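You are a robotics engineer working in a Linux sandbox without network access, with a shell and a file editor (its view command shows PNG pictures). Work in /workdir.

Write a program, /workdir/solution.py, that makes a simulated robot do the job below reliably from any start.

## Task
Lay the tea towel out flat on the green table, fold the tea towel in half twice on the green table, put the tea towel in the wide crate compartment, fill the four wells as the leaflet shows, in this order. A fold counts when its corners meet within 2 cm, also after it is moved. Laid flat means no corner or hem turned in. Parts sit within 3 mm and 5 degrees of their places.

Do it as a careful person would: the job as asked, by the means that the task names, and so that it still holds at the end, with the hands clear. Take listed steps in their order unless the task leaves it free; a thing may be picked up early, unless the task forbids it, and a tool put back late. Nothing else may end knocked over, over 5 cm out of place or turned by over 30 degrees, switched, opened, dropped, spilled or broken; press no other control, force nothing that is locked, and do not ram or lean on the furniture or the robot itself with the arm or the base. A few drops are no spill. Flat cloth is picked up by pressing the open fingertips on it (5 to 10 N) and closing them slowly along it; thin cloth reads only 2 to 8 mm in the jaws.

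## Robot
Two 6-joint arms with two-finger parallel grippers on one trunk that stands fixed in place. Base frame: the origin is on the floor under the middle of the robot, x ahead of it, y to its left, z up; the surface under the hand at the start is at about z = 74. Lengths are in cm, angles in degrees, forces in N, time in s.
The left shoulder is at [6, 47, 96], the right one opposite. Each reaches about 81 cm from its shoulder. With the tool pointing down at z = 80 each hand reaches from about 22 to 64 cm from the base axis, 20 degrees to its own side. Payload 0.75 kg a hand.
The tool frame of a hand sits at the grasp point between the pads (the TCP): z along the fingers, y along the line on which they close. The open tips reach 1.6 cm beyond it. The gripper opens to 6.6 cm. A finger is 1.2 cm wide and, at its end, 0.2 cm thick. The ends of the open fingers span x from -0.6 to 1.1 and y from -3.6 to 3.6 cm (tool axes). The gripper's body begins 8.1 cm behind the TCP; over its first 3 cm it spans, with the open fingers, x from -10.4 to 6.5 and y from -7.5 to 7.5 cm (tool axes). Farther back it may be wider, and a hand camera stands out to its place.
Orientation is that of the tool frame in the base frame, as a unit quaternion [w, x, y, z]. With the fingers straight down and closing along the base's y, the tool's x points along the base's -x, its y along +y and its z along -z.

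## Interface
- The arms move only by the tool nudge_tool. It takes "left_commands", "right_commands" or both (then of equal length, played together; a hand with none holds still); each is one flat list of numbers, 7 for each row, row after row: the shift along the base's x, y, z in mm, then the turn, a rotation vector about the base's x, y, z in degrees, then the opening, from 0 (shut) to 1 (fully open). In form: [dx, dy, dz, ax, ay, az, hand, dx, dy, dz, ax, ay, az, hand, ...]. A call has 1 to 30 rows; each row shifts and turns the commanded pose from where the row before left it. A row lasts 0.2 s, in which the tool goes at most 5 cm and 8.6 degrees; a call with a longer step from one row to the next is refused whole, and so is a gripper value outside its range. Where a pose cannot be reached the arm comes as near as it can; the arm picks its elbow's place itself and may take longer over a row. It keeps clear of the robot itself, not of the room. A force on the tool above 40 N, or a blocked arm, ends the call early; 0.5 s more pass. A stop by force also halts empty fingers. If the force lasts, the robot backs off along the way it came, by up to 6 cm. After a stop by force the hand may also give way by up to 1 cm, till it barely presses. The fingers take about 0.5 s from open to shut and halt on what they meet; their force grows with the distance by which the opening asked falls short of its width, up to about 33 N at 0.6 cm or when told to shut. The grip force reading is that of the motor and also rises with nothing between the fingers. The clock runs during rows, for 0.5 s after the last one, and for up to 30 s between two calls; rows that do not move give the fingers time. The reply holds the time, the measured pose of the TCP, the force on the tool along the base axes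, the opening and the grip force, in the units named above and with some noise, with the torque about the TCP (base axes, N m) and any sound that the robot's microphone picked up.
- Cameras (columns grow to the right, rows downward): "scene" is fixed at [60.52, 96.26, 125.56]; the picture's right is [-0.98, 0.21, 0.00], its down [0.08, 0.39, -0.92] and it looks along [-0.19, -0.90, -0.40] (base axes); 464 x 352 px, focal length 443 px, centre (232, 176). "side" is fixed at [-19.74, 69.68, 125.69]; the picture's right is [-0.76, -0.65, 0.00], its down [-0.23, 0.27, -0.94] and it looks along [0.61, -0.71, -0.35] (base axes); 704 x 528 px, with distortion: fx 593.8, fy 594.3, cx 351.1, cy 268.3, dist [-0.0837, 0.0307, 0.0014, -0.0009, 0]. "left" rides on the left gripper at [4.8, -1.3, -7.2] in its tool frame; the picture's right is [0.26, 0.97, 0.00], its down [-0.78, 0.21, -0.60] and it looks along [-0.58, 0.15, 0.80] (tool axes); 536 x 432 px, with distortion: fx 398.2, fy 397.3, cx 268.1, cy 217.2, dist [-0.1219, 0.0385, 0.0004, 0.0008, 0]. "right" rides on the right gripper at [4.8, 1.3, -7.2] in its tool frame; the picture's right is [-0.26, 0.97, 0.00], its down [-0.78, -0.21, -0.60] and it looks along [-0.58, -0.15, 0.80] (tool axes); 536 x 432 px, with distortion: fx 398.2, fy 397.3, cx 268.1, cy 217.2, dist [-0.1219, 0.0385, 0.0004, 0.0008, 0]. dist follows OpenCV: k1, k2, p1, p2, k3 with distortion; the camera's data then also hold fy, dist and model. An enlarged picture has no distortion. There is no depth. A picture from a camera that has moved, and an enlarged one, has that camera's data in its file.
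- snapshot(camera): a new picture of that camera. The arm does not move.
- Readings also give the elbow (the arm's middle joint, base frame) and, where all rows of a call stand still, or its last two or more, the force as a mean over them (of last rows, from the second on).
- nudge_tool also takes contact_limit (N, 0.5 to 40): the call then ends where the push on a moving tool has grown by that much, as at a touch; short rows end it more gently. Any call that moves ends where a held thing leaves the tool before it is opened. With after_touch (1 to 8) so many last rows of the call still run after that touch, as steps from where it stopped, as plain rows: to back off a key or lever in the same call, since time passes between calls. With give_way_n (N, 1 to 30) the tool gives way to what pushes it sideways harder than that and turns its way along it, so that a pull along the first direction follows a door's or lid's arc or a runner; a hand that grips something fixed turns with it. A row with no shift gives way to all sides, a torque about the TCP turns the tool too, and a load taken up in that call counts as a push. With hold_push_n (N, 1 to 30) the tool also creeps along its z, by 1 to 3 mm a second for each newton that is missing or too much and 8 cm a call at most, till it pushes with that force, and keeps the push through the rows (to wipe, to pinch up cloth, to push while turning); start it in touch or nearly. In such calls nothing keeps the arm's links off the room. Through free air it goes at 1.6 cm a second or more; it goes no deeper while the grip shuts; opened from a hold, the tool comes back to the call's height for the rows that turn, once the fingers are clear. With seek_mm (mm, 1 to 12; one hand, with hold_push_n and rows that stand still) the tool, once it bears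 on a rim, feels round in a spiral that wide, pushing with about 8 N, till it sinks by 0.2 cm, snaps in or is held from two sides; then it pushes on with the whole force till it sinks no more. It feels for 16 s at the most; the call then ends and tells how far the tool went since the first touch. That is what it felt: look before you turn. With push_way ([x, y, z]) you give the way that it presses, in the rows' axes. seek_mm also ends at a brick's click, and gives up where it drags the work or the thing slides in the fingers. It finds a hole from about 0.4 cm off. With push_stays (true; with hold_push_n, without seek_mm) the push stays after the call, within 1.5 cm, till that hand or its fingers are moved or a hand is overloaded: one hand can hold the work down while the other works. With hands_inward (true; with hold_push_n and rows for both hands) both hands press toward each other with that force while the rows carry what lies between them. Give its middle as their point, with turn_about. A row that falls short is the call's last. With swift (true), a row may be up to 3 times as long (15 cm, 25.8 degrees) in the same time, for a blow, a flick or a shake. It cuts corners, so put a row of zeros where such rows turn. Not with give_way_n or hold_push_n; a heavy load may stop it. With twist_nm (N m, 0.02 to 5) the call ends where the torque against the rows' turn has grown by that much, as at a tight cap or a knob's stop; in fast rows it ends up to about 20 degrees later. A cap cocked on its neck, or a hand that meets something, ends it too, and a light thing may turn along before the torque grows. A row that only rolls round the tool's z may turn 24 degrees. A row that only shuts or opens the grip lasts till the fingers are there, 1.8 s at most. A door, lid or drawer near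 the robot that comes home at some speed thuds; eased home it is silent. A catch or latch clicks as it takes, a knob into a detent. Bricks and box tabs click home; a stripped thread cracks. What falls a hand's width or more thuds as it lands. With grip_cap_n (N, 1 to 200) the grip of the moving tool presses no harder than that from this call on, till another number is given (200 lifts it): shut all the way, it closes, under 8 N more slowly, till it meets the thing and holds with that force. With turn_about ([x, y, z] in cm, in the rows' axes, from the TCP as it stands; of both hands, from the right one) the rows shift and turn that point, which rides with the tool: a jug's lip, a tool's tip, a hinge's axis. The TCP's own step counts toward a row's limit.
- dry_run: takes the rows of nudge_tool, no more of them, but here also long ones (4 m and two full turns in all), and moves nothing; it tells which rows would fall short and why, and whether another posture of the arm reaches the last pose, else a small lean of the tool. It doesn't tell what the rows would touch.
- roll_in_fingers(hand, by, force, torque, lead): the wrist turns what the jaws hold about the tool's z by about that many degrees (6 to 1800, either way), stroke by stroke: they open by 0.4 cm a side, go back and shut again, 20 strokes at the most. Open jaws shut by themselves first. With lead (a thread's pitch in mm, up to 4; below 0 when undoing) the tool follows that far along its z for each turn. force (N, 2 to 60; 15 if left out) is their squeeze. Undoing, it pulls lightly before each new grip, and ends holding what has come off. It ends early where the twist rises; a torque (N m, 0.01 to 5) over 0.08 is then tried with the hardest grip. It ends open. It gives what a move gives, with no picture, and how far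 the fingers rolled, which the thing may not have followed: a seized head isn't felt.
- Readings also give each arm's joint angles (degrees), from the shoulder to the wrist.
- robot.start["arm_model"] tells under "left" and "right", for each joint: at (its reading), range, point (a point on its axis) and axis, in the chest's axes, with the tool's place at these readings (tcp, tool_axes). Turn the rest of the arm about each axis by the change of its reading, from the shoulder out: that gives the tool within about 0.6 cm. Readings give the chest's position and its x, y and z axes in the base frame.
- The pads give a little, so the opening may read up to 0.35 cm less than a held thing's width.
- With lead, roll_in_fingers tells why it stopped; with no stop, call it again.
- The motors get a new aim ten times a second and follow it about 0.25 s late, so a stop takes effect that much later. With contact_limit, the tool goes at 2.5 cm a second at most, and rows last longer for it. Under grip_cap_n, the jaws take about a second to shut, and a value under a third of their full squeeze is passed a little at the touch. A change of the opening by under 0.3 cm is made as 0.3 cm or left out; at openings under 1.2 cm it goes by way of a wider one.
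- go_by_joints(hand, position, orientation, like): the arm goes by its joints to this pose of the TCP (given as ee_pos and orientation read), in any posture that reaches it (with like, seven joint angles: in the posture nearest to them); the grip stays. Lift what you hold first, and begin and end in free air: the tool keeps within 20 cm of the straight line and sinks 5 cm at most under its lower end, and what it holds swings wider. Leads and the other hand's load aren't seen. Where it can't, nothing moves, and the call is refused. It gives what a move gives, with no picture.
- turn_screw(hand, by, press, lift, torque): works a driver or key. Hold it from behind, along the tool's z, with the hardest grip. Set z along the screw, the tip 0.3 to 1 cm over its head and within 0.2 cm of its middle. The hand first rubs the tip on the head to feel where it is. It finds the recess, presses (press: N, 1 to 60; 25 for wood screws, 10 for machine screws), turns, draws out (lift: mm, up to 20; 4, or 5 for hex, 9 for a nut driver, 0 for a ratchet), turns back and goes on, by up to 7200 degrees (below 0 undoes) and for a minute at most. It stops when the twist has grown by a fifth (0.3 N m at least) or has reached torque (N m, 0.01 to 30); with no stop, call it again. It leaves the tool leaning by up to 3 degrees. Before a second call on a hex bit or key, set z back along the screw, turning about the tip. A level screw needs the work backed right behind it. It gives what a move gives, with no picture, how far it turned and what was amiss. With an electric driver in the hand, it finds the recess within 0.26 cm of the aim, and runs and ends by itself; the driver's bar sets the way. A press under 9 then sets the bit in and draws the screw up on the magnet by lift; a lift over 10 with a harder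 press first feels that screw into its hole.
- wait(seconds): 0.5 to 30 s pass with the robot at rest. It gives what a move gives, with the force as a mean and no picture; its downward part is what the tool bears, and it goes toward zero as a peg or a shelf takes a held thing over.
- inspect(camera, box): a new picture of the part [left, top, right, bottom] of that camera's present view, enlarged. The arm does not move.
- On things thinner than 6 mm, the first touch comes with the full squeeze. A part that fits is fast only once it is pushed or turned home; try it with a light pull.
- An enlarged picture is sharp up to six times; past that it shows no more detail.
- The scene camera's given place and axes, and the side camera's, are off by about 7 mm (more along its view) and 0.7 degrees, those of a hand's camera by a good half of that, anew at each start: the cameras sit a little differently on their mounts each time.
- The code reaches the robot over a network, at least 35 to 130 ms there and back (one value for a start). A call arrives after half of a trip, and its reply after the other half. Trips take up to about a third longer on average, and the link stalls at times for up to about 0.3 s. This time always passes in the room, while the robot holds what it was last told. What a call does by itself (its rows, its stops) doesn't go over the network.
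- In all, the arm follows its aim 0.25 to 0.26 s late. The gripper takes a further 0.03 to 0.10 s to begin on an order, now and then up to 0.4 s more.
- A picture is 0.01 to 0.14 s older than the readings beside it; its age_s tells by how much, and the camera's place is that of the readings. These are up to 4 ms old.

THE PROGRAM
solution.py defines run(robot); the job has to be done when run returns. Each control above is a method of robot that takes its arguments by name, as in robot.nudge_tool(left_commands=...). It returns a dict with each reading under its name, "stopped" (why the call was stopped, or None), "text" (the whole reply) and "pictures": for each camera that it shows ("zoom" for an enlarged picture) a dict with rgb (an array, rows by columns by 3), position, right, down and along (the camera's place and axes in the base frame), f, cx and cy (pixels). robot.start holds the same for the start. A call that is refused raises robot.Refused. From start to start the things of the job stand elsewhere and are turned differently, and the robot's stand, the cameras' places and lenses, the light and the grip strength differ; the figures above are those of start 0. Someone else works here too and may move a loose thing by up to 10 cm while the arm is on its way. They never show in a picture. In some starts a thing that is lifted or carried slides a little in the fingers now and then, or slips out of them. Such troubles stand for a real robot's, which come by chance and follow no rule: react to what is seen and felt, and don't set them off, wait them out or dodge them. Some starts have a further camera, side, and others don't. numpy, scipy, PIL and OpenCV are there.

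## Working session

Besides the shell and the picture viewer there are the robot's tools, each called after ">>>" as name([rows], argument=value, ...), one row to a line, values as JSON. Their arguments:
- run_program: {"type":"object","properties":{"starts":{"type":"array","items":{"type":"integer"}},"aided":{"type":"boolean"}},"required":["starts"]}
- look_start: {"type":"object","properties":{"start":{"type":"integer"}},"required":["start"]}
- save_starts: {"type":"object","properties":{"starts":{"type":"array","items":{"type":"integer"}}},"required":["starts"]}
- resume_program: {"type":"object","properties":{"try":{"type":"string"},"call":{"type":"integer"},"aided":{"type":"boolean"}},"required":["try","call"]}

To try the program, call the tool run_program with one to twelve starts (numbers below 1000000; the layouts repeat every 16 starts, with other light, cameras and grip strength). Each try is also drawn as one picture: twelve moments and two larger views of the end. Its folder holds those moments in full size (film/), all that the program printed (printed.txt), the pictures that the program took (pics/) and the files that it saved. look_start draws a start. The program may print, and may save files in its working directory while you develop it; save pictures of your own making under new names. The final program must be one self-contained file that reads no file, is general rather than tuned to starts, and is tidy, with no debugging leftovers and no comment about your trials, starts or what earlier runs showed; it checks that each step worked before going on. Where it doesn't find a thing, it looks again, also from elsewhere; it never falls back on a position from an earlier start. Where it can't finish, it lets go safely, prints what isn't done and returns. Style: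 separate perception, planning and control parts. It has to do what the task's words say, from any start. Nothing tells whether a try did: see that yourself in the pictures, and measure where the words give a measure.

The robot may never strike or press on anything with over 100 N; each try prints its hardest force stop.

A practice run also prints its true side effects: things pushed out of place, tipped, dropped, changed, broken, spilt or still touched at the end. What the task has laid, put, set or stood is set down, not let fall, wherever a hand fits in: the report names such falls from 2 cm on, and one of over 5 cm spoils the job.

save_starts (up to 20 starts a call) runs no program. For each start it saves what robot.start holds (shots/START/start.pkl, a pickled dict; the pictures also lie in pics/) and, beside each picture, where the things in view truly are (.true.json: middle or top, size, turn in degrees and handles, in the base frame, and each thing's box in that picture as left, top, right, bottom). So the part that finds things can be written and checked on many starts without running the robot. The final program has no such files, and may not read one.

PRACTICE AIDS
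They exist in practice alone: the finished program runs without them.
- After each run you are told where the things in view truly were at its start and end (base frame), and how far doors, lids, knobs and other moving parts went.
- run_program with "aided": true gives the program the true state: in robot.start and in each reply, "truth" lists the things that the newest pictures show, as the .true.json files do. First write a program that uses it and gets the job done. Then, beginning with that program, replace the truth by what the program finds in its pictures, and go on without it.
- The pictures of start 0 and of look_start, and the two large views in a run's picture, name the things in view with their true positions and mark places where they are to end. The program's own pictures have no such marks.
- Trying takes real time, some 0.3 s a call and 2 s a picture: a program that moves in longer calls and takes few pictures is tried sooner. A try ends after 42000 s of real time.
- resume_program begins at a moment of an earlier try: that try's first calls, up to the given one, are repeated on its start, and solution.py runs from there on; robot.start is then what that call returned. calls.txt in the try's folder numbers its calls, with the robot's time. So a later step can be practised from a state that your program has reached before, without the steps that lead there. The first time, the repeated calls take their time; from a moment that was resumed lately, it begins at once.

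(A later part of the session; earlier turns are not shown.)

View /workdir/view/a.png

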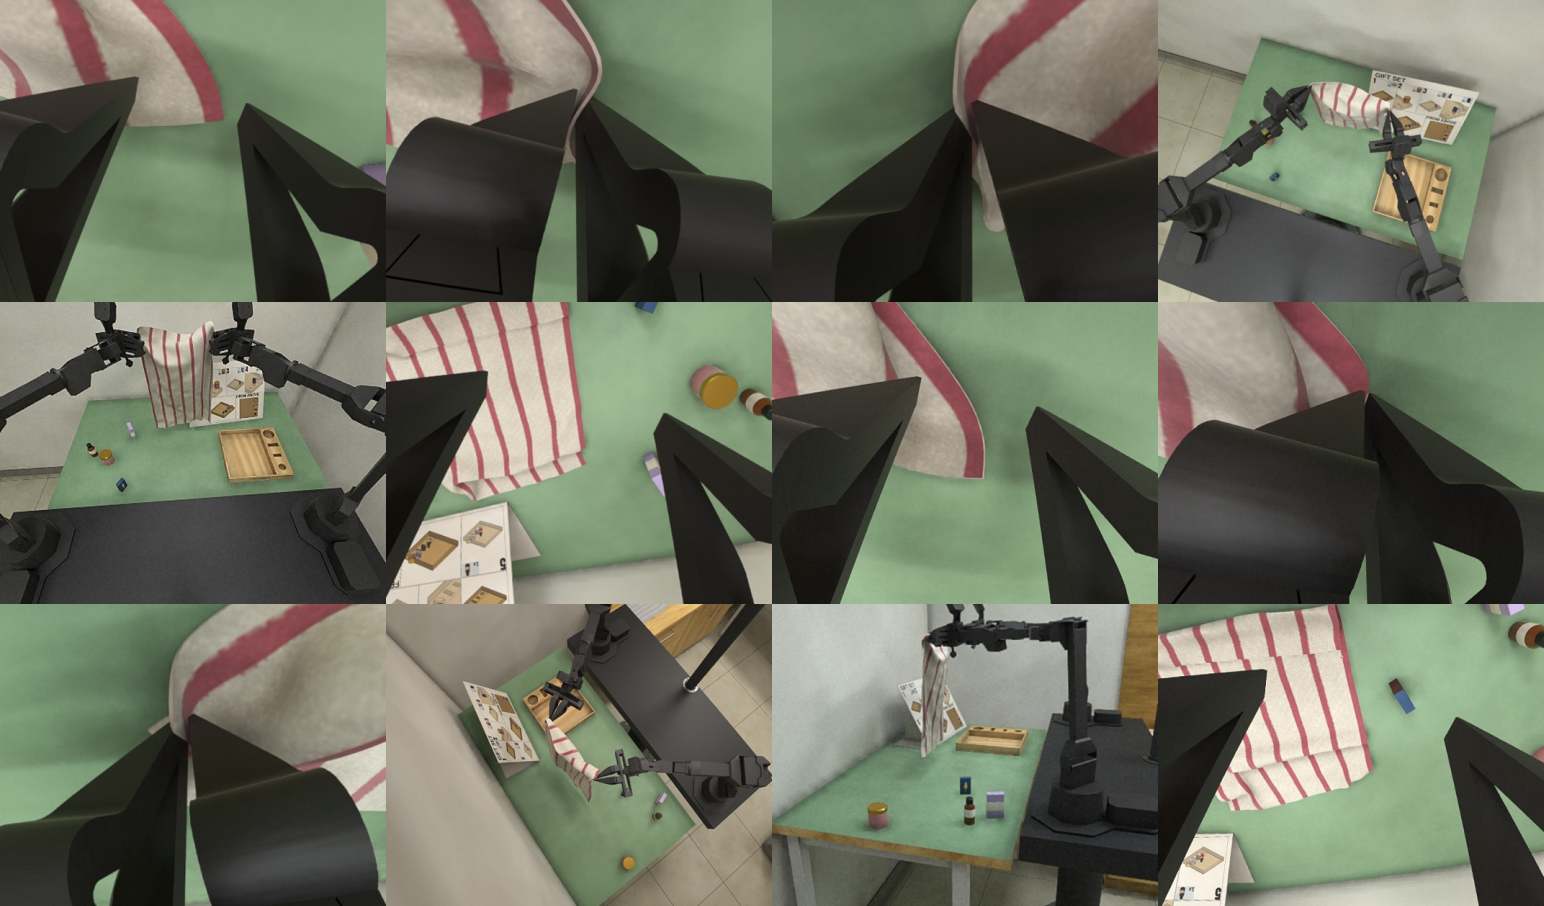

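```bash
cd /workdir; ls; ls src dev runs; cat src/a_base.py
```

```text
__pycache__
dev
pics
runs
shots
solution.py
src
start0
view
dev:
build.sh
c0.py
c1.py
c2.py
c3.py
c4.py
c5.py
c6.py
c7.py
c8.py
core.py
d2.pkl
devkit.py
e1.py
e2.py
e3.py
lib0.py
t0.py
tools.py

runs:
002_start0
003_start3
004_start0
004_start11
004_start3
005_start0
005_start1
005_start12
005_start13
005_start14
005_start15
005_start2
005_start3
005_start4
005_start5
005_start8
005_start9

src:
a_base.py
b_view.py
f_plan.py
g_rig.py
"""Flatten and fold a tea towel, lay it in the gift crate and fill the crate's four wells.

Lengths are in cm and angles in degrees, in the robot's base frame.  The file has five
parts: geometry, perception, planning, control, and the steps of the job.
"""
import itertools
import math
from collections import namedtuple
from functools import cached_property

import cv2
import numpy as np
from scipy import ndimage
from scipy.optimize import least_squares
from scipy.spatial.transform import Rotation

HANDS = ("left", "right")
TABLE_Z = 74.0
JAW_SPAN = 6.6
TIP_REACH = 1.6


class Failure(Exception):
    """A step cannot be done."""


# ======================================================================================
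# Geometry
# ======================================================================================

Pose = namedtuple("Pose", "p R")
UP = np.array([0.0, 0.0, 1.0])
TOOL_DOWN = np.diag([-1.0, 1.0, -1.0])


def unit(v):
    v = np.asarray(v, float)
    return v / (np.linalg.norm(v, axis=-1, keepdims=True) + 1e-12)


def norm(v):
    return np.linalg.norm(v, axis=-1)


def rot(axis, angle):
    """The turn about axis 0, 1 or 2."""
    c, s = math.cos(math.radians(angle)), math.sin(math.radians(angle))
    i, j = (axis + 1) % 3, (axis + 2) % 3
    R = np.eye(3)
    R[i, i], R[i, j], R[j, i], R[j, j] = c, -s, s, c
    return R


def turn_matrix(vector):
    return cv2.Rodrigues(np.radians(np.asarray(vector, float)))[0]


def turn_vector(R):
    return np.degrees(Rotation.from_matrix(R).as_rotvec())


def tool_axes(yaw=0.0, pitch=0.0, roll=0.0):
    """Fingers down and the camera facing along yaw; pitch leans the fingers that way."""
    return rot(2, yaw) @ rot(1, -pitch) @ rot(0, roll) @ TOOL_DOWN


def heading(v):
    return math.degrees(math.atan2(v[1], v[0]))


def along(angle):
    return np.array([math.cos(math.radians(angle)), math.sin(math.radians(angle))])


def across(v):
    return np.stack([-v[..., 1], v[..., 0]], -1)


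def wrap(angle, period=360.0):
    return (angle + period / 2) % period - period / 2


def at_height(xy, z):
    xy = np.asarray(xy, float)[..., :2]
    return np.concatenate([xy, np.broadcast_to(z, xy.shape[:-1])[..., None]], -1)


def blend(a, b, share):
    return Pose(a.p + (b.p - a.p) * share, turn_matrix(turn_vector(b.R @ a.R.T) * share) @ a.R)


def raised(pose, height):
    return Pose(pose.p + UP * height, pose.R)


class Arm:
    """One arm's kinematics, and how its true posture differs from the motors' readings."""

    JOINTS = [0, 1, 3, 4, 5, 6]
    FLANGE_TO_TOOL = np.array([[0.0, 0.0, 1.0], [0.0, 1.0, 0.0], [-1.0, 0.0, 0.0]])
    UPPER, ELBOW_CRANK, FOREARM, HAND = 30.594, 11.31, 30.0, 19.97
    FRICTION = np.array([0.27, 0.50, 0.46, 0.12, 0.10, 0.36])
    SOFTNESS = np.array([0.0, 0.18, 0.17, 1.1, 0.9, 0.0])
    # Joint offsets, the camera's turn and shift on its mount, and three joints' scale errors.
    ERROR_SPREAD = np.array([1.0, 1.0, 1.0, 2.5, 2.5, 2.5] + [0.35] * 3 + [0.3] * 3 + [0.25] * 3)

    def __init__(self, hand, start):
        model = start["arm_model"][hand]
        self.hand = hand
        self.shoulder = np.add(model["point"][1], np.round(start["chest position"], 1))
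        self.sign = np.array([-1.0, 1, 1, -1, 1, -1]) if hand == "left" else np.ones(6)
        self.low, self.high = np.array(model["range"], float)[self.JOINTS].T
        self.errors = np.zeros(len(self.ERROR_SPREAD))

    def links(self, q):
        """The axes of waist, forearm, wrist and flange, and the places of elbow and wrist."""
        q = q * self.sign
        waist = rot(2, q[0])
        elbow = self.shoulder + waist @ rot(1, q[1] + self.ELBOW_CRANK)[:, 2] * self.UPPER
        forearm = waist @ rot(1, q[1] + q[2] - 90)
        wrist = forearm @ rot(0, q[3])
        flange = wrist @ rot(1, q[4]) @ rot(0, q[5])
        return waist, forearm, wrist, flange, elbow, elbow + forearm[:, 0] * self.FOREARM

    def forward(self, q):
        flange, _, wrist = self.links(q)[3:]
        return Pose(wrist + flange[:, 0] * self.HAND, flange @ self.FLANGE_TO_TOOL)

    def inverse(self, pose, margin=0.0):
        """The elbow-up joint angles for a pose, or None if they lack this much room."""
        w = pose.p - pose.R[:, 2] * self.HAND - self.shoulder
        d = norm(w)
        if not 12.0 < d < self.UPPER + self.FOREARM - 0.02:
            return None
        lift = math.acos((self.UPPER ** 2 + d * d - self.FOREARM ** 2) / (2 * self.UPPER * d))
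        bend = math.acos((self.UPPER ** 2 + self.FOREARM ** 2 - d * d) / (2 * self.UPPER * self.FOREARM))
        q1 = heading(w)
        q2 = math.degrees(math.atan2(math.hypot(w[0], w[1]), w[2]) - lift) - self.ELBOW_CRANK
        q3 = 180 - math.degrees(bend) + self.ELBOW_CRANK
        N = (rot(2, q1) @ rot(1, q2 + q3 - 90)).T @ pose.R @ self.FLANGE_TO_TOOL.T
        wrist = np.degrees([math.atan2(N[1, 0], -N[2, 0]), math.acos(np.clip(N[0, 0], -1, 1)),
                            math.atan2(N[0, 1], N[0, 2])])
        q = np.r_[q1, q2, q3, wrist] * self.sign
        return q if self.room(q) >= margin else None

    def room(self, q):
        """How far the joints are from their ends, a straight elbow and a straight wrist."""
        return min((q - self.low).min(), (self.high - q).min(),
                   (q[2] - self.ELBOW_CRANK - 12) / 2, q[4] - 8)

    def offset(self, q, errors=None):
        """True joint angles less their readings."""
        errors = self.errors if errors is None else errors
        scale = np.zeros(6)
        scale[[1, 2, 4]] = errors[12:15] * np.radians(q[[1, 2, 4]] - [20, 80, 80])
        return errors[:6] + scale

    def sag(self, q):
        """How far the arm's own weight bends each joint from its aim."""
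        waist, forearm, wrist, flange, elbow, centre = self.links(q)
        masses = [((self.shoulder + elbow) / 2, 0.8), ((elbow + centre) / 2, 0.75),
                  (centre + flange[:, 0] * 8 + flange[:, 2] * 1.5, 0.7)]
        axes = [(self.shoulder, waist[:, 1], 0), (elbow, waist[:, 1], 1),
                (centre, forearm[:, 0], 2), (centre, wrist[:, 1], 2)]
        moments = [sum(kg * 0.0981 * ((c[0] - o[0]) * a[1] - (c[1] - o[1]) * a[0]) for c, kg in masses[i:])
                   for o, a, i in axes]
        return np.r_[0.0, moments, 0.0] * self.sign * self.SOFTNESS
```

```bash
cd /workdir; cat src/b_view.py src/f_plan.py
```

```text
# ======================================================================================
# Perception: pictures and self-calibration
# ======================================================================================

def sample(image, uv):
    """Bilinear values of a float image at the pixels uv."""
    return ndimage.map_coordinates(image, [uv[..., 1], uv[..., 0]], order=1, mode="nearest")


def disc(radius):
    return cv2.getStructuringElement(cv2.MORPH_ELLIPSE, (2 * radius + 1, 2 * radius + 1))


def grown(mask, radius):
    return cv2.dilate(mask.astype(np.uint8), disc(radius)) > 0


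def shrunk(mask, radius):
    return cv2.erode(mask.astype(np.uint8), disc(radius)) > 0


class View:
    """A hand camera's picture; its place follows the arm's latest calibration."""

    def __init__(self, picture, arm, q, opening):
        self.arm, self.q, self.opening = arm, q, opening
        self.rgb = np.ascontiguousarray(picture["rgb"], np.uint8)
        self.size = np.array(self.rgb.shape[1::-1])
        self.focal = np.array([picture["f"], picture.get("fy", picture["f"])])
        self.centre = np.array([picture["cx"], picture["cy"]])
        self.dist = np.array(picture.get("dist", np.zeros(5)), float)
        tool = arm.forward(q)
        axes = Rotation.from_matrix(np.array([picture[k] for k in ("right", "down", "along")]).T).as_matrix()
        self.mount = Pose(tool.R.T @ (picture["position"] - tool.p), tool.R.T @ axes)
        self.cached = (None, None)

    def camera_with(self, errors):
        tool = self.arm.forward(self.q + self.arm.offset(self.q, errors))
        return Pose(tool.p + tool.R @ (self.mount.p + errors[9:12]), tool.R @ turn_matrix(errors[6:9]) @ self.mount.R)

    @property
    def camera(self):
        if self.cached[0] is not self.arm.errors:
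            self.cached = (self.arm.errors, self.camera_with(self.arm.errors))
        return self.cached[1]

    def project(self, points, camera=None):
        """Pixels of points; those far outside the view land far outside the picture."""
        camera = camera or self.camera
        local = (points - camera.p) @ camera.R
        xy = np.clip(local[..., :2] / np.maximum(local[..., 2:], 1e-3), -3, 3)
        x, y = xy[..., 0], xy[..., 1]
        k1, k2, p1, p2, _ = self.dist
        r2 = x * x + y * y
        radial = 1 + k1 * r2 + k2 * r2 * r2
        bent = np.stack([x * radial + 2 * p1 * x * y + p2 * (r2 + 2 * x * x),
                         y * radial + 2 * p2 * x * y + p1 * (r2 + 2 * y * y)], -1)
        return bent * self.focal + self.centre

    def local_rays(self, uv):
        K = np.array([[self.focal[0], 0, self.centre[0]], [0, self.focal[1], self.centre[1]], [0, 0, 1]])
        xy = cv2.undistortPoints(np.asarray(uv, float).reshape(-1, 1, 2), K, self.dist).reshape(-1, 2)
        return unit(at_height(xy, 1.0))

    def on_plane(self, uv, z):
        """Where the pixels' lines of sight meet the level z."""
        rays = self.local_rays(uv) @ self.camera.R.T
        return self.camera.p + rays * ((z - self.camera.p[2]) / np.minimum(rays[:, 2], -1e-3))[:, None]

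    def inside(self, uv, border=2):
        return ((uv >= border) & (uv <= self.size - 1 - border)).all(-1)

    @cached_property
    def smooth(self):
        return cv2.GaussianBlur(self.rgb.astype(np.float32), (0, 0), 0.8)

    @cached_property
    def fingers(self):
        """The pixels that the hand's own fingers hide."""
        dark = shrunk(self.smooth.max(2) < 70, 2)
        labels = cv2.connectedComponents(dark.astype(np.uint8))[1]
        keep = [k for k in np.unique(np.r_[labels[-1], labels[150:, 0], labels[150:, -1]]) if k]
        return grown(np.isin(labels, keep), 7)

    @cached_property
    def features(self):
        """Lines of sight, descriptors and weights of the picture's keypoints."""
        sift = cv2.SIFT_create(900, contrastThreshold=0.012, enable_precise_upscale=True)
        points, descriptors = sift.detectAndCompute(cv2.cvtColor(self.rgb, cv2.COLOR_RGB2GRAY),
                                                    (~self.fingers).astype(np.uint8))
        if len(points) < 2:
            return None
        return (self.local_rays([k.pt for k in points]), np.sqrt(descriptors / descriptors.sum(1, keepdims=True)),
                1 / np.hypot(1, np.array([k.size for k in points]) / 6))


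class Matches:
    """Keypoints seen in two pictures each: their lines of sight have to meet."""

    def __init__(self, views):
        self.views = [v for v in views if v.features]
        rows = []
        for (a, first), (b, second) in itertools.combinations(enumerate(self.views), 2):
            likeness = first.features[1] @ second.features[1].T
            best = likeness.argmax(1)
            gaps = np.sqrt(np.maximum(2 - 2 * np.partition(likeness, -2, axis=1)[:, -2:], 1e-9))
            i = np.flatnonzero((likeness.argmax(0)[best] == np.arange(len(best))) & (gaps[:, 1] < 0.75 * gaps[:, 0]))
            if len(i) >= 8:
                weight = np.minimum(first.features[2][i], second.features[2][best[i]]) * min(1.0, (60 / len(i)) ** 0.5)
                rows.append(np.c_[np.tile([a, b], (len(i), 1)), first.features[0][i], second.features[0][best[i]], weight])
        table = np.vstack(rows) if rows else np.zeros((0, 9))
        self.first, self.second = table[:, :2].T.astype(int)
        self.rays, self.weight = (table[:, 2:5], table[:, 5:8]), table[:, 8]

    def misses(self, cameras):
        """By how many pixels each pair of lines of sight misses."""
        p, R = (np.array(part) for part in zip(*(cameras[v] for v in self.views)))
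        a = np.einsum("nij,nj->ni", R[self.first], self.rays[0])
        b = np.einsum("nij,nj->ni", R[self.second], self.rays[1])
        base = p[self.second] - p[self.first]
        spread = np.sqrt((np.cross(a, base) ** 2).sum(1) + (np.cross(b, base) ** 2).sum(1) + 1e-9)
        return (np.cross(a, b) * base).sum(1) / spread * 400


def robust_step(residuals, x, scale, spread, mean=0.0):
    """One Gauss-Newton step on residuals(x) -> (misses, weights), with a prior on x."""
    r, weight = residuals(x)
    J = np.array([(residuals(x + 1e-3 * e)[0] - r) / 1e-3 for e in np.eye(len(x))]).T
    W = (weight / scale / (1 + (r / scale) ** 2)) ** 2
    information = J.T @ (J * W[:, None]) + np.diag(1 / spread ** 2)
    return x - np.linalg.solve(information, J.T @ (W * r) + (x - mean) / spread ** 2), information


def calibrate_by_features(arms, matches):
    """Set the arms' errors so that the matches fit; returns the share that does."""
    def residuals(x):
        errors = dict(zip(HANDS, np.split(x, 2)))
        return matches.misses({v: v.camera_with(errors[v.arm.hand]) for v in matches.views}), matches.weight / 2

    x = np.concatenate([arms[h].errors for h in HANDS])
    for scale in np.repeat([20, 8, 3, 1.2, 0.6], 3):
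        x = robust_step(residuals, x, scale, np.tile(Arm.ERROR_SPREAD, 2))[0]
    for hand, errors in zip(HANDS, np.split(x, 2)):
        arms[hand].errors = errors
    return np.mean(abs(residuals(x)[0]) < 1.2)


# ======================================================================================
# Planning
# ======================================================================================

CAMERA_PLACE = {"left": np.array([4.8, -1.3, -7.2]), "right": np.array([4.8, 1.3, -7.2])}
# The line of sight through the middle of the gap that the open fingers leave.
CAMERA_SIGHT = {"left": unit([-0.46, 0.15, 0.89]), "right": unit([-0.46, -0.15, 0.89])}


def viewing_pose(hand, target, distance, R):
    return Pose(np.asarray(target, float) - R @ (CAMERA_SIGHT[hand] * distance + CAMERA_PLACE[hand]), R)


# Looks over the whole table from varied postures: x and y looked at, distance, yaw, pitch, roll.
SURVEY = {
    "left": [(42, 32, 46, 0, -18, 0), (62, 34, 46, 15, 4, 0), (58, 14, 46, -20, 8, -14), (48, 26, 30, -95, 0, 10),
             (38, 14, 36, -50, -22, 6), (46, -2, 40, -25, -2, -16), (48, 0, 32, -60, 8, 0), (46, -4, 44, -95, -4, 18),
             (44, -36, 60, -75, 26, 8), (62, -26, 56, -50, 30, -10)],
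    "right": [(48, -6, 44, 25, 0, 16), (46, -8, 32, 45, 10, 0), (48, -8, 42, 75, 0, -6), (44, -34, 30, 80, -6, -14),
              (44, -46, 36, 50, -14, 10), (46, -44, 44, 0, -10, 0), (46, -48, 40, -40, -4, -14), (44, -46, 28, 10, 0, -14),
              (66, -42, 44, 0, 26, 0), (62, -34, 46, 10, 16, 14)],
}


def survey_poses():
    return [{h: viewing_pose(h, (x, y, TABLE_Z + 2), distance, tool_axes(*angles))
             for h, (x, y, distance, *angles) in zip(HANDS, looks)} for looks in zip(*(SURVEY[h] for h in HANDS))]
```

```bash
cd /workdir; cat src/g_rig.py dev/devkit.py dev/e3.py dev/tools.py dev/build.sh
```

```text
# ======================================================================================
# Control
# ======================================================================================

class Rig:
    """Moves the hands to true poses, making up for joint errors, sag and friction."""

    ROW_TIME = 0.2

    def __init__(self, robot):
        self.robot = robot
        self.reading = robot.start
        self.arms = {h: Arm(h, robot.start) for h in HANDS}
        self.width = {h: JAW_SPAN for h in HANDS}
        self.goal, self.aim, self.drag, self.pivot, self.unsure = {}, {}, {}, {}, {}
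        for hand in HANDS:
            self.drag[hand] = np.zeros(6)
            self.resync(hand)

    # ---- readings

    def read_joints(self, hand):
        return np.array(self.reading[hand + "_joint angles"], float)[Arm.JOINTS]

    def joints(self, hand):
        q = self.read_joints(hand)
        return q + self.arms[hand].offset(q)

    def pose(self, hand):
        return self.arms[hand].forward(self.joints(hand))

    def opening(self, hand):
        return self.reading[hand + "_opening"]

    def force(self, hand):
        return np.array(self.reading[hand + "_force"], float)

    def look(self, hand):
        picture = self.robot.snapshot(camera=hand)["pictures"][hand]
        return View(picture, self.arms[hand], self.read_joints(hand), self.opening(hand))

    # ---- moving

    def aim_for(self, hand, q):
        """The pose to ask for so that the joints come to rest at the true angles q."""
        arm = self.arms[hand]
        return arm.forward(q - arm.offset(q) - arm.sag(q) + self.drag[hand] * arm.FRICTION)

    def resync(self, hand):
        """Take the motors' aim anew from where the hand rests."""
        self.goal[hand] = self.pivot[hand] = self.joints(hand)
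        self.aim[hand] = self.aim_for(hand, self.goal[hand])
        self.unsure[hand] = False

    def target(self, hand):
        """The true pose that the hand was last sent to."""
        return self.arms[hand].forward(self.goal[hand])

    def next_row(self, hand, q, width):
        """The row that takes the hand on to the joint angles q."""
        moved = q - self.pivot[hand]
        self.drag[hand] = np.where(abs(moved) > 0.2, np.sign(moved), self.drag[hand])
        self.pivot[hand] = np.where(moved * self.drag[hand] > 0, q, self.pivot[hand])
        before, after = self.aim[hand], self.aim_for(hand, q)
        self.goal[hand], self.aim[hand], self.width[hand] = q, after, width
        return [*(after.p - before.p) * 10, *turn_vector(after.R @ before.R.T), min(1.0, width / JAW_SPAN)]

    def play(self, tracks, widths=None, **options):
        """Run rows of joint angles (and jaw widths) per hand; False if the call was cut short."""
        count = max(len(track) for track in tracks.values())
        for first in range(0, count, 30):
            commands = {}
            for hand, track in tracks.items():
                jaws = (widths or {}).get(hand, [self.width[hand]])
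                rows = [self.next_row(hand, track[min(i, len(track) - 1)], jaws[min(i, len(jaws) - 1)])
                        for i in range(first, min(first + 30, count))]
                commands[hand + "_commands"] = [float(x) for row in rows for x in row]
            self.reading = self.robot.nudge_tool(**commands, **options)
            if self.reading["stopped"] or "out of reach" in self.reading["text"]:
                for hand in tracks:
                    self.resync(hand)
                    self.unsure[hand] = True
                return False
        return True

    def track(self, hand, poses, counts, by_joints=False):
        """Joint angles row by row, from the hand's goal through the poses."""
        arm, track = self.arms[hand], []
        q, pose = self.goal[hand], self.target(hand)
        for goal, count in zip(poses, counts):
            end = arm.inverse(goal, -6)
            for share in np.arange(1, count + 1) / count:
                if by_joints and end is not None:
                    track.append(q + (end - q) * share)
                else:
                    track.append(arm.inverse(blend(pose, goal, share), -6))
            if any(step is None for step in track):
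                raise Failure(f"the {hand} hand cannot reach {np.round(goal.p)}")
            q, pose = end, goal
        return track

    def move(self, paths, speed=15.0, widths=None, by_joints=False, rest=0, **options):
        """Move the hands together through their poses (one or a list per hand), at speed cm/s."""
        paths = {h: [p] if isinstance(p, Pose) else list(p) for h, p in paths.items()}
        step = min(speed * self.ROW_TIME, 3.8)
        counts = np.ones(max(map(len, paths.values())), int)
        while True:
            tracks = {h: self.track(h, poses, counts, by_joints) for h, poses in paths.items()}
            excess = np.zeros(len(counts))
            for hand, track in tracks.items():
                joints = [self.goal[hand]] + track
                poses = [self.arms[hand].forward(q) for q in joints]
                for leg, a, b, dq in zip(np.repeat(range(len(counts)), counts), poses, poses[1:], np.diff(joints, axis=0)):
                    excess[leg] = max(excess[leg], norm(b.p - a.p) / step, abs(dq).max() / 12,
                                      norm(turn_vector(b.R @ a.R.T)) / min(7.0, 2 + 2 * step))
            if excess.max() <= 1:
                break
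            counts = np.maximum(counts, np.ceil(counts * excess)).astype(int)
        tracks = {h: track + track[-1:] * rest for h, track in tracks.items()}
        return self.play(tracks, {h: [w] for h, w in (widths or {}).items()}, **options)

    def settle(self, hands, tolerance=0.15, tries=3):
        """Correct what the hands, in free air, are still off their goals."""
        for _ in range(tries):
            goals = {h: self.goal[h] for h in hands if norm(self.pose(h).p - self.target(h).p) > tolerance}
            if not goals:
                return
            for hand in goals:
                self.resync(hand)
            self.play({h: [q, q] for h, q in goals.items()})

    def jaws(self, widths, seconds=0.6, **options):
        """Open or shut the jaws evenly, with the hands at rest."""
        count = max(1, round(seconds / self.ROW_TIME))
        ramps = {h: np.linspace(self.width[h], w, count + 1)[1:] for h, w in widths.items()}
        return self.play({h: [self.goal[h]] * (count + 1) for h in widths}, ramps, **options)


# ---- development only
import pickle, time, os, sys, traceback
np.set_printoptions(precision=2, suppress=True, linewidth=200)
class Tap:
    def __init__(s, robot):
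        s.robot = robot; s.start = robot.start; s.Refused = robot.Refused; s.log = [('start', {}, robot.start)]
        s.truth = {t['name']: t for t in robot.start.get('truth', [])}; s.out = open('dev.txt', 'w'); s.t = robot.start.get('t', 0); s.n = 0
    def say(s, *a):
        print('[%d %.0fs]' % (s.n, s.t), *a, file=s.out, flush=True)
    def __getattr__(s, name):
        def call(**kw):
            r = getattr(s.robot, name)(**kw); s.n += 1
            s.log.append((name, kw, r)); s.t = r.get('t', s.t)
            for t in r.get('truth', []): s.truth[t['name']] = t
            odd = [k + ': ' + str(r[k]) for k in r if not k.startswith(('left_', 'right_', 'chest', 'left joints', 'right joints')) and k not in ('t', 'text', 'pictures', 'truth', 'taken') and r[k] is not None]
            if odd and name != 'inspect': s.say('NOTE', name, odd)
            return r
        return call
    def save(s):
        pickle.dump(s.log, open('log.pkl', 'wb'))
def report(g, tag=''):
    for h in HANDS:
        a, b = g.pose(h), g.target(h)
        g.robot.say(tag, h[0], a.p, 'err', a.p - b.p, turn_vector(a.R @ b.R.T).round(1), 'F', g.force(h), 'op', g.opening(h), g.reading[h + '_finger_force'])
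def run(robot):
    tap = Tap(robot)
    try:
        main(tap)
    except Exception:
        print(traceback.format_exc()[-600:]); tap.say(traceback.format_exc())
    tap.save()
def best_pinch(g,h,xy,yaw):
    arm=g.arms[h]
    az=heading(np.array(xy)-arm.shoulder[:2])
    for pitch in range(0,46,3):
        R=tool_axes(yaw if pitch<1 else az+np.clip(wrap(yaw-az),-35,35),pitch)
        P=Pose(at_height(xy,TABLE_Z)-R@[1.1 if pitch else 0.25,0,TIP_REACH],R)
        if arm.inverse(P,4) is not None and arm.inverse(raised(P,5),3) is not None: return P
def main(robot):
    g=Rig(robot); views=[]
    for P in survey_poses():
        g.move(P,speed=19,by_joints=True,rest=1); report(g)
        views+=[g.look(h) for h in HANDS]
    t=time.process_time(); m=Matches(views); ok=calibrate_by_features(g.arms,m)
    robot.say('calib',len(m.weight),ok,time.process_time()-t,*[g.arms[h].errors for h in HANDS])
    pickle.dump({h:g.arms[h].errors for h in HANDS},open('cal.pkl','wb'))
    for h in HANDS: g.resync(h)
    T=robot.truth['tea towel']; C=np.array(T['own_corners'])[:,:2]; mid=np.array(T['centre'][:2])
    pts={'left':C[2]+unit(mid-C[2])*3,'right':C[3]+unit(mid-C[3])*3}
    P={h:best_pinch(g,h,pts[h],0) for h in HANDS}
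    robot.say(P)
    if any(p is None for p in P.values()): return
    g.move({h:raised(P[h],12) for h in HANDS},by_joints=True,widths={h:4 for h in HANDS}); report(g,'above')
    g.move({h:raised(P[h],3) for h in HANDS},speed=10); report(g,'near'); g.settle(HANDS); report(g,'settled')
    [g.look(h) for h in HANDS]
    for dz in(.6,.3,0,-.3,-.6):
        g.move({h:raised(P[h],dz) for h in HANDS},speed=5,rest=2); report(g,'dz %.1f'%dz)
    g.jaws({h:0 for h in HANDS},2); report(g,'shut'); [g.look(h) for h in HANDS]
    g.move({h:raised(P[h],5) for h in HANDS},speed=8); report(g,'up'); robot.snapshot(camera='side')
    s={'left':1,'right':-1}
    g.move({h:Pose(np.array([48,s[h]*13,100.]),tool_axes(-s[h]*25,45)) for h in HANDS}); report(g,'up'); robot.snapshot(camera='side'); robot.snapshot(camera='scene');robot.say(robot.truth['tea towel'])
    g.move({h:Pose(np.array([56,s[h]*13,122.]),tool_axes(-s[h]*25,85)) for h in HANDS},rest=5); report(g,'up'); robot.snapshot(camera='side'); robot.snapshot(camera='scene');robot.say(robot.truth['tea towel'])
    g.move({h:[Pose(np.array([52,s[h]*13,108.]),tool_axes(-s[h]*25,65)),Pose(np.array([38,s[h]*13,92.]),tool_axes(-s[h]*25,30)),Pose(np.array([27,s[h]*13,78.]),tool_axes(-s[h]*25,0))] for h in HANDS}); report(g,'laid')
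    g.jaws({h:6.6 for h in HANDS})
    g.move({h:Pose(np.array([30,s[h]*16,110.]),tool_axes(-s[h]*25,-5)) for h in HANDS});[g.look(h) for h in HANDS]; robot.say(robot.truth['tea towel'])
import pickle,json,glob,numpy as np,cv2
from PIL import Image
from scipy.spatial.transform import Rotation as Rot
def truth(s):
    seen={}
    for f in sorted(glob.glob(f'/workdir/shots/{s%16}/pics/*.true.json')):
        for t in json.load(open(f))['things']: seen[t['name']]=t
    return seen
def start(s): return pickle.load(open(f'/workdir/shots/{s}/start.pkl','rb'))
def camR(p): return np.array([p['right'],p['down'],p['along']]).T
def proj(p,X,R=None,c=None):
    R=camR(p) if R is None else R; c=p['position'] if c is None else c
    Y=(np.asarray(X,float)-c)@R; x=Y[...,0]/Y[...,2]; y=Y[...,1]/Y[...,2]
    k1,k2,p1,p2,k3=p.get('dist',[0]*5); r2=x*x+y*y; k=1+k1*r2+k2*r2*r2
    return np.stack([p['f']*(x*k+2*p1*x*y+p2*(r2+2*x*x))+p['cx'],p.get('fy',p['f'])*(y*k+p1*(r2+2*y*y)+2*p2*x*y)+p['cy']],-1)
def shape(t):
    a,b,h=np.array(t['size'])/2; n=t['name']
    th=np.linspace(0,2*np.pi,48)
    if n=='candle tin': P=[(a*np.cos(u),a*np.sin(u),z) for u in th for z in(-h,h)]
    elif 'bottle' in n: P=[(r*np.cos(u),r*np.sin(u),z) for u in th for r,z in((a,-h),(a,1.0),(1.0,h))]
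    else: P=[(x,y,z) for x in(-a,a) for y in(-b,b) for z in(-h,h)]
    return Rot.from_euler('z',t['yaw'],degrees=True).apply(P)+t['centre']
def sheet(ims,cols,out,scale=1):
    ims=[np.asarray(Image.open(i).convert('RGB')) if isinstance(i,str) else i for i in ims]
    ims=[np.dstack([i]*3) if i.ndim==2 else i for i in ims]
    if scale!=1: ims=[cv2.resize(i,None,fx=scale,fy=scale,interpolation=cv2.INTER_AREA if scale<1 else cv2.INTER_CUBIC) for i in ims]
    h=max(i.shape[0] for i in ims); w=max(i.shape[1] for i in ims)
    W=np.zeros((h*((len(ims)+cols-1)//cols),w*cols,3),np.uint8)
    for k,i in enumerate(ims): W[(k//cols)*h:(k//cols)*h+i.shape[0],(k%cols)*w:(k%cols)*w+i.shape[1]]=i
    Image.fromarray(W).save('/workdir/view/'+out)
#!/bin/bash
# usage: build.sh [extra files]; concatenates the parts into solution.py
cd /workdir; cat src/[a-y]_*.py > dev/core.py; cat dev/core.py "$@" > solution.py; python3 -m py_compile solution.py
```

```bash
cd /workdir; cat dev/c1.py dev/c2.py; ls runs/005_start3 runs/005_start3/pics | head -60; python3 -c "
import json
print(json.dumps(json.load(open('shots/0/pics/000_side.true.json')),indent=None)[:4000])"
```

```text
from tools import *
from lib0 import *
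from scipy.optimize import least_squares
from scipy.ndimage import map_coordinates
import sys
def views(run,h):
    L=pickle.load(open(f'/workdir/runs/{run}/log.pkl','rb')); out=[]; last=None; prev=None
    for n,kw,r,c in L:
        if 'left_ee_pos' in r: prev=last; last=r; cmd=c
        if h in r.get('pictures',{}): out.append(dict(r['pictures'][h],read=last,prev=prev,cmd=cmd))
    return out
def masks(rgb):
    f=cv2.GaussianBlur(rgb.astype(np.float32),(0,0),0.8); R,G,B=f[...,0],f[...,1],f[...,2]; S=R+G+B+1
    green=((G-R)/S>0.025)&((G-B)/S>0.02)&(S>150)
    wood=((R-B)/S>0.06)&(R>=G-1)&(S>170)
    return green,wood
def hull_res(p,R,c,box,pts):
    u=proj(p,box,R,c); idx=cv2.convexHull(u.astype(np.float32),returnPoints=False).ravel()
    return idx
def undist(p,uv):
    K=np.array([[p['f'],0,p['cx']],[0,p.get('fy',p['f']),p['cy']],[0,0,1]])
    return cv2.undistortPointsIter(np.asarray(uv,np.float64).reshape(-1,1,2),K,np.array(p.get('dist',np.zeros(5)),float),None,None,(3,20,1e-8)).reshape(-1,2)
def silfit(p,C):
    g,w=masks(p['rgb']); 
    n,lab,st,_=cv2.connectedComponentsWithStats(cv2.morphologyEx(w.astype(np.uint8),cv2.MORPH_OPEN,np.ones((5,5))))
    k=1+np.argmax(st[1:,4]); w=lab==k
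    e=w&(cv2.dilate(g.astype(np.uint8),np.ones((5,5)))>0)&~(cv2.erode(w.astype(np.uint8),np.ones((3,3)))>0)
    uv=np.argwhere(e)[:,::-1]; xy=undist(p,uv)
    box=np.array([[x,y,z] for x in(-14,14) for y in(-14.4,14.4) for z in(0,3.6)])+C
    def res(x):
        R=vrot(x[:3])@camR(p); Y=(box-p['position']-x[3:])@R; u=Y[:,:2]/Y[:,2:]
        H=u[cv2.convexHull(u.astype(np.float32),returnPoints=False).ravel()]
        d=np.roll(H,-1,0)-H; nn=np.c_[d[:,1],-d[:,0]]/np.linalg.norm(d,axis=1)[:,None]
        return np.r_[((xy[:,None]-H)*nn).sum(-1).max(1)*400,x[3:]*2,x[:3]*.1]
    o=least_squares(res,np.zeros(6),loss='soft_l1',f_scale=3); o=least_squares(res,o.x,loss='cauchy',f_scale=1)
    return o.x,len(uv),np.median(abs(o.fun))
def rectify(p,R,c,z,x0,x1,y0,y1,res=0.05):
    X,Y=np.meshgrid(np.arange(x1,x0,-res),np.arange(y1,y0,-res),indexing='ij')
    u=proj(p,np.dstack([X,Y,np.full_like(X,z)]),R,c).astype(np.float32)
    return cv2.remap(p['rgb'],u[...,0],u[...,1],cv2.INTER_CUBIC)
if __name__=='__main__':
  ims=[]
  for s in (0,11,3):
    C=np.array([42,-34 if s==3 else -44,74.])
    for i,p in enumerate(views(f'004_start{s}','right')):
        if i==1: continue
        x,n,m=silfit(p,C)
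        if s==0: print(s,i,x,n,round(m,2))
        if s==11 and i in(2,3,4,7,8,11): ims.append(rectify(p,vrot(x[:3])@camR(p),p['position']+x[3:],77.6,27,57,-60,-48,0.04))
  sheet(ims,6,'a.png')
from c1 import *
def seg(a,b,step=0.5,trim=0.25):
    a,b=np.array(a,float),np.array(b,float); L=np.linalg.norm(b-a); t=(b-a)/L
    s=np.linspace(trim,L-trim,max(2,int(L/step)))[:,None]; return np.c_[a+s*t,np.tile(t,(len(s),1))]
def rect(cx,cy,a,b,z,step=0.5):
    c=[(cx-a,cy-b,z),(cx+a,cy-b,z),(cx+a,cy+b,z),(cx-a,cy+b,z)]
    return np.vstack([seg(c[i],c[(i+1)%4],step) for i in range(4)])
def circ(cx,cy,r,z,n=30):
    t=np.linspace(0,2*np.pi,n,endpoint=False); return np.c_[cx+r*np.cos(t),cy+r*np.sin(t),t*0+z,-np.sin(t),np.cos(t),t*0]
def model(w):
    wy=w[0]; z=w[1]
    return np.vstack([circ(w[2],wy,w[3],z),rect(w[4],wy,w[5],w[6],z,.3),rect(w[7],wy,w[8],w[9],z,.3),circ(w[10],wy,w[11],z,20)])
W0=np.array([-10.6,3.6,9.52,2.8,2.54,1.02,2.6,-3.56,.87,1.9,-9.82,1.7])
def fingermask(vs):
    m=np.percentile([v['rgb'].max(2) for v in vs],70,axis=0)<75
    return cv2.dilate(cv2.morphologyEx(m.astype(np.uint8),cv2.MORPH_CLOSE,np.ones((9,9))),np.ones((11,11)))>0
def edges(p,R,c,M,bad,rng,feat):
    u=proj(p,M[:,:3],R,c); t=proj(p,M[:,:3]+M[:,3:]*.01,R,c)-u; n=np.c_[t[:,1],-t[:,0]]/np.linalg.norm(t,axis=1)[:,None]
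    s=np.arange(-rng-1,rng+1.01,.5); P=u[:,None]+s[None,:,None]*n[:,None]
    ok=(P[...,0]>2).all(1)&(P[...,0]<533).all(1)&(P[...,1]>2).all(1)&(P[...,1]<429).all(1)&(((M[:,:3]-c)@R)[:,2]>5)
    ok&=map_coordinates(bad.astype(float),[P[...,1],P[...,0]],order=0).max(1)==0
    v=map_coordinates(feat,[P[...,1],P[...,0]],order=1); g=abs(v[:,2:]-v[:,:-2]); k=g[:,1:-1].argmax(1)+1; i=np.arange(len(k))
    a,b,cc=g[i,k-1],g[i,k],g[i,k+1]; d=s[1:-1][k]+.25*np.clip((a-cc)/(a-2*b+cc-1e-9),-1,1)
    ok&=(b>0.02)&(abs(d)<rng-.5)
    return ok,u+d[:,None]*n,n
def outer(c,C):
    out=[]
    cs=np.array([(-14,-14.4),(14,-14.4),(14,14.4),(-14,14.4)])
    for i in range(4):
        a,b=cs[i],cs[(i+1)%4]; n=unit([b[1]-a[1],a[0]-b[0]]); z=0 if (c[:2]-C[:2]-a)@n>0 else 3.6
        out.append(seg([*a,z],[*b,z],.6,1))
    return np.vstack(out)
def refine(p,C,x,bad,w=W0):
    f=cv2.GaussianBlur(p['rgb'].astype(np.float32),(0,0),0.8); lum=np.log(f.sum(2)+20); ch=f[...,0]-f[...,1]; ch=ch/250
    off=np.r_[C,0,0,0]
    for rng in(5,3,2.5):
        R=vrot(x[:3])@camR(p); c=p['position']+x[3:]
        M1=model(w)+off; M2=outer(c,C)+off
        o1,u1,n1=edges(p,R,c,M1,bad,rng,lum); o2,u2,n2=edges(p,R,c,M2,bad,rng,ch)
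        X=np.vstack([M1[o1],M2[o2]])[:,:3]; u=np.vstack([u1[o1],u2[o2]]); n=np.vstack([n1[o1],n2[o2]])
        o=least_squares(lambda x:np.r_[((proj(p,X,vrot(x[:3])@camR(p),p['position']+x[3:])-u)*n).sum(1),x[3:]*.3],x,loss='cauchy',f_scale=.5); x=o.x
    cov=np.linalg.pinv(o.jac.T@o.jac)*.25
    return x,np.median(abs(o.fun)),np.sqrt(np.diag(cov)),(o1,u1,n1,M2[o2,:3],u2[o2],n2[o2])
if __name__=='__main__':
  D={}
  for s in (0,11,3):
    C=np.array([42,-34 if s==3 else -44,74.]); vs=views(f'004_start{s}','right'); bad=fingermask(vs); D[s]=[]
    for i,p in enumerate(vs):
        if i<2 or (i-2)%4==3: continue
        x,n,m=silfit(p,C); x,m,sd,e=refine(p,C,x,bad)
        if e[0].sum()<40: continue
        R=vrot(x[:3])@camR(p); c=p['position']+x[3:]; Rt=quat_R(p['read']['right_orientation']); pt=np.array(p['read']['right_ee_pos'])
        dt=c+vrot(x[:3])@(pt-p['position'])-pt
        print(s,i,'rot',x[:3],'in tool',Rt.T@x[:3],'dtcp',dt,'in tool',Rt.T@dt,'res %.2f'%m,sd[:3].max().round(2))
        D[s].append((p,x,e,C))
  pickle.dump(D,open('d2.pkl','wb'))
runs/005_start3:
cal.pkl
calls.txt
dev.txt
film
film.png
log.pkl
pics
printed.txt
solution.py

runs/005_start3/pics:
000_left.json
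000_left.png
000_right.json
000_right.png
000_scene.json
000_scene.png
000_side.json
000_side.png
002_left.json
002_left.png
003_right.json
003_right.png
005_left.json
005_left.png
006_right.json
006_right.png
009_left.json
009_left.png
010_right.json
010_right.png
012_left.json
012_left.png
013_right.json
013_right.png
016_left.json
016_left.png
017_right.json
017_right.png
019_left.json
019_left.png
020_right.json
020_right.png
023_left.json
023_left.png
024_right.json
024_right.png
026_left.json
026_left.png
027_right.json
027_right.png
029_left.json
029_left.png
030_right.json
030_right.png
033_left.json
033_left.png
034_right.json
034_right.png
{"time_s": 0.0, "things": [{"name": "tea towel", "centre": [50.5, -1.8, 75.9], "corners": [[37.8, 2.7, 74.4], [52.5, -19.1, 74.2], [62.3, -10.7, 74.1], [61.1, 6.0, 74.1]], "top_z": 80.1, "own_corners": [[42.8, 6.0, 74.1], [51.4, 5.0, 74.1], [61.1, 6.0, 74.1], [52.5, -19.1, 74.2]], "lies_open": 0.28, "box": [312, 298, 366, 371]}, {"name": "green table", "top": [54.9, -14.0, 74.0], "size": [118.0, 67.9], "yaw": 90.0}, {"name": "wide crate compartment", "top": [42.0, -40.5, 74.5], "size": [20.4, 26.6], "yaw": -90.0}, {"name": "candle tin", "centre": [71.5, 28.7, 76.8], "size": [5.5, 5.5, 5.6], "yaw": -127.0, "tilt": 0, "foot_top_z": [74.0, 79.6], "box": [85, 325, 123, 369]}, {"name": "wax melt bar", "centre": [50.0, 11.7, 77.7], "size": [5.0, 1.8, 7.5], "yaw": -149.0, "tilt": 0, "foot_top_z": [74.0, 81.5], "box": [244, 324, 249, 368]}, {"name": "blue matchbox", "centre": [51.9, 35.8, 76.8], "size": [3.6, 1.5, 5.6], "yaw": 110.0, "tilt": 0, "foot_top_z": [74.0, 79.6], "box": [111, 384, 140, 432]}, {"name": "small oil bottle", "centre": [39.9, 23.8, 77.8], "size": [3.2, 3.2, 7.6], "yaw": 53.0, "tilt": 0, "foot_top_z": [74.0, 81.6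], "box": [232, 373, 250, 418]}, {"name": "gift crate", "centre": [42.0, -44.0, 75.8], "size": [28.8, 28.0, 3.6], "yaw": -90.0, "tilt": 0, "foot_top_z": [74.0, 77.6], "box": [384, 244, 555, 325]}]}
```

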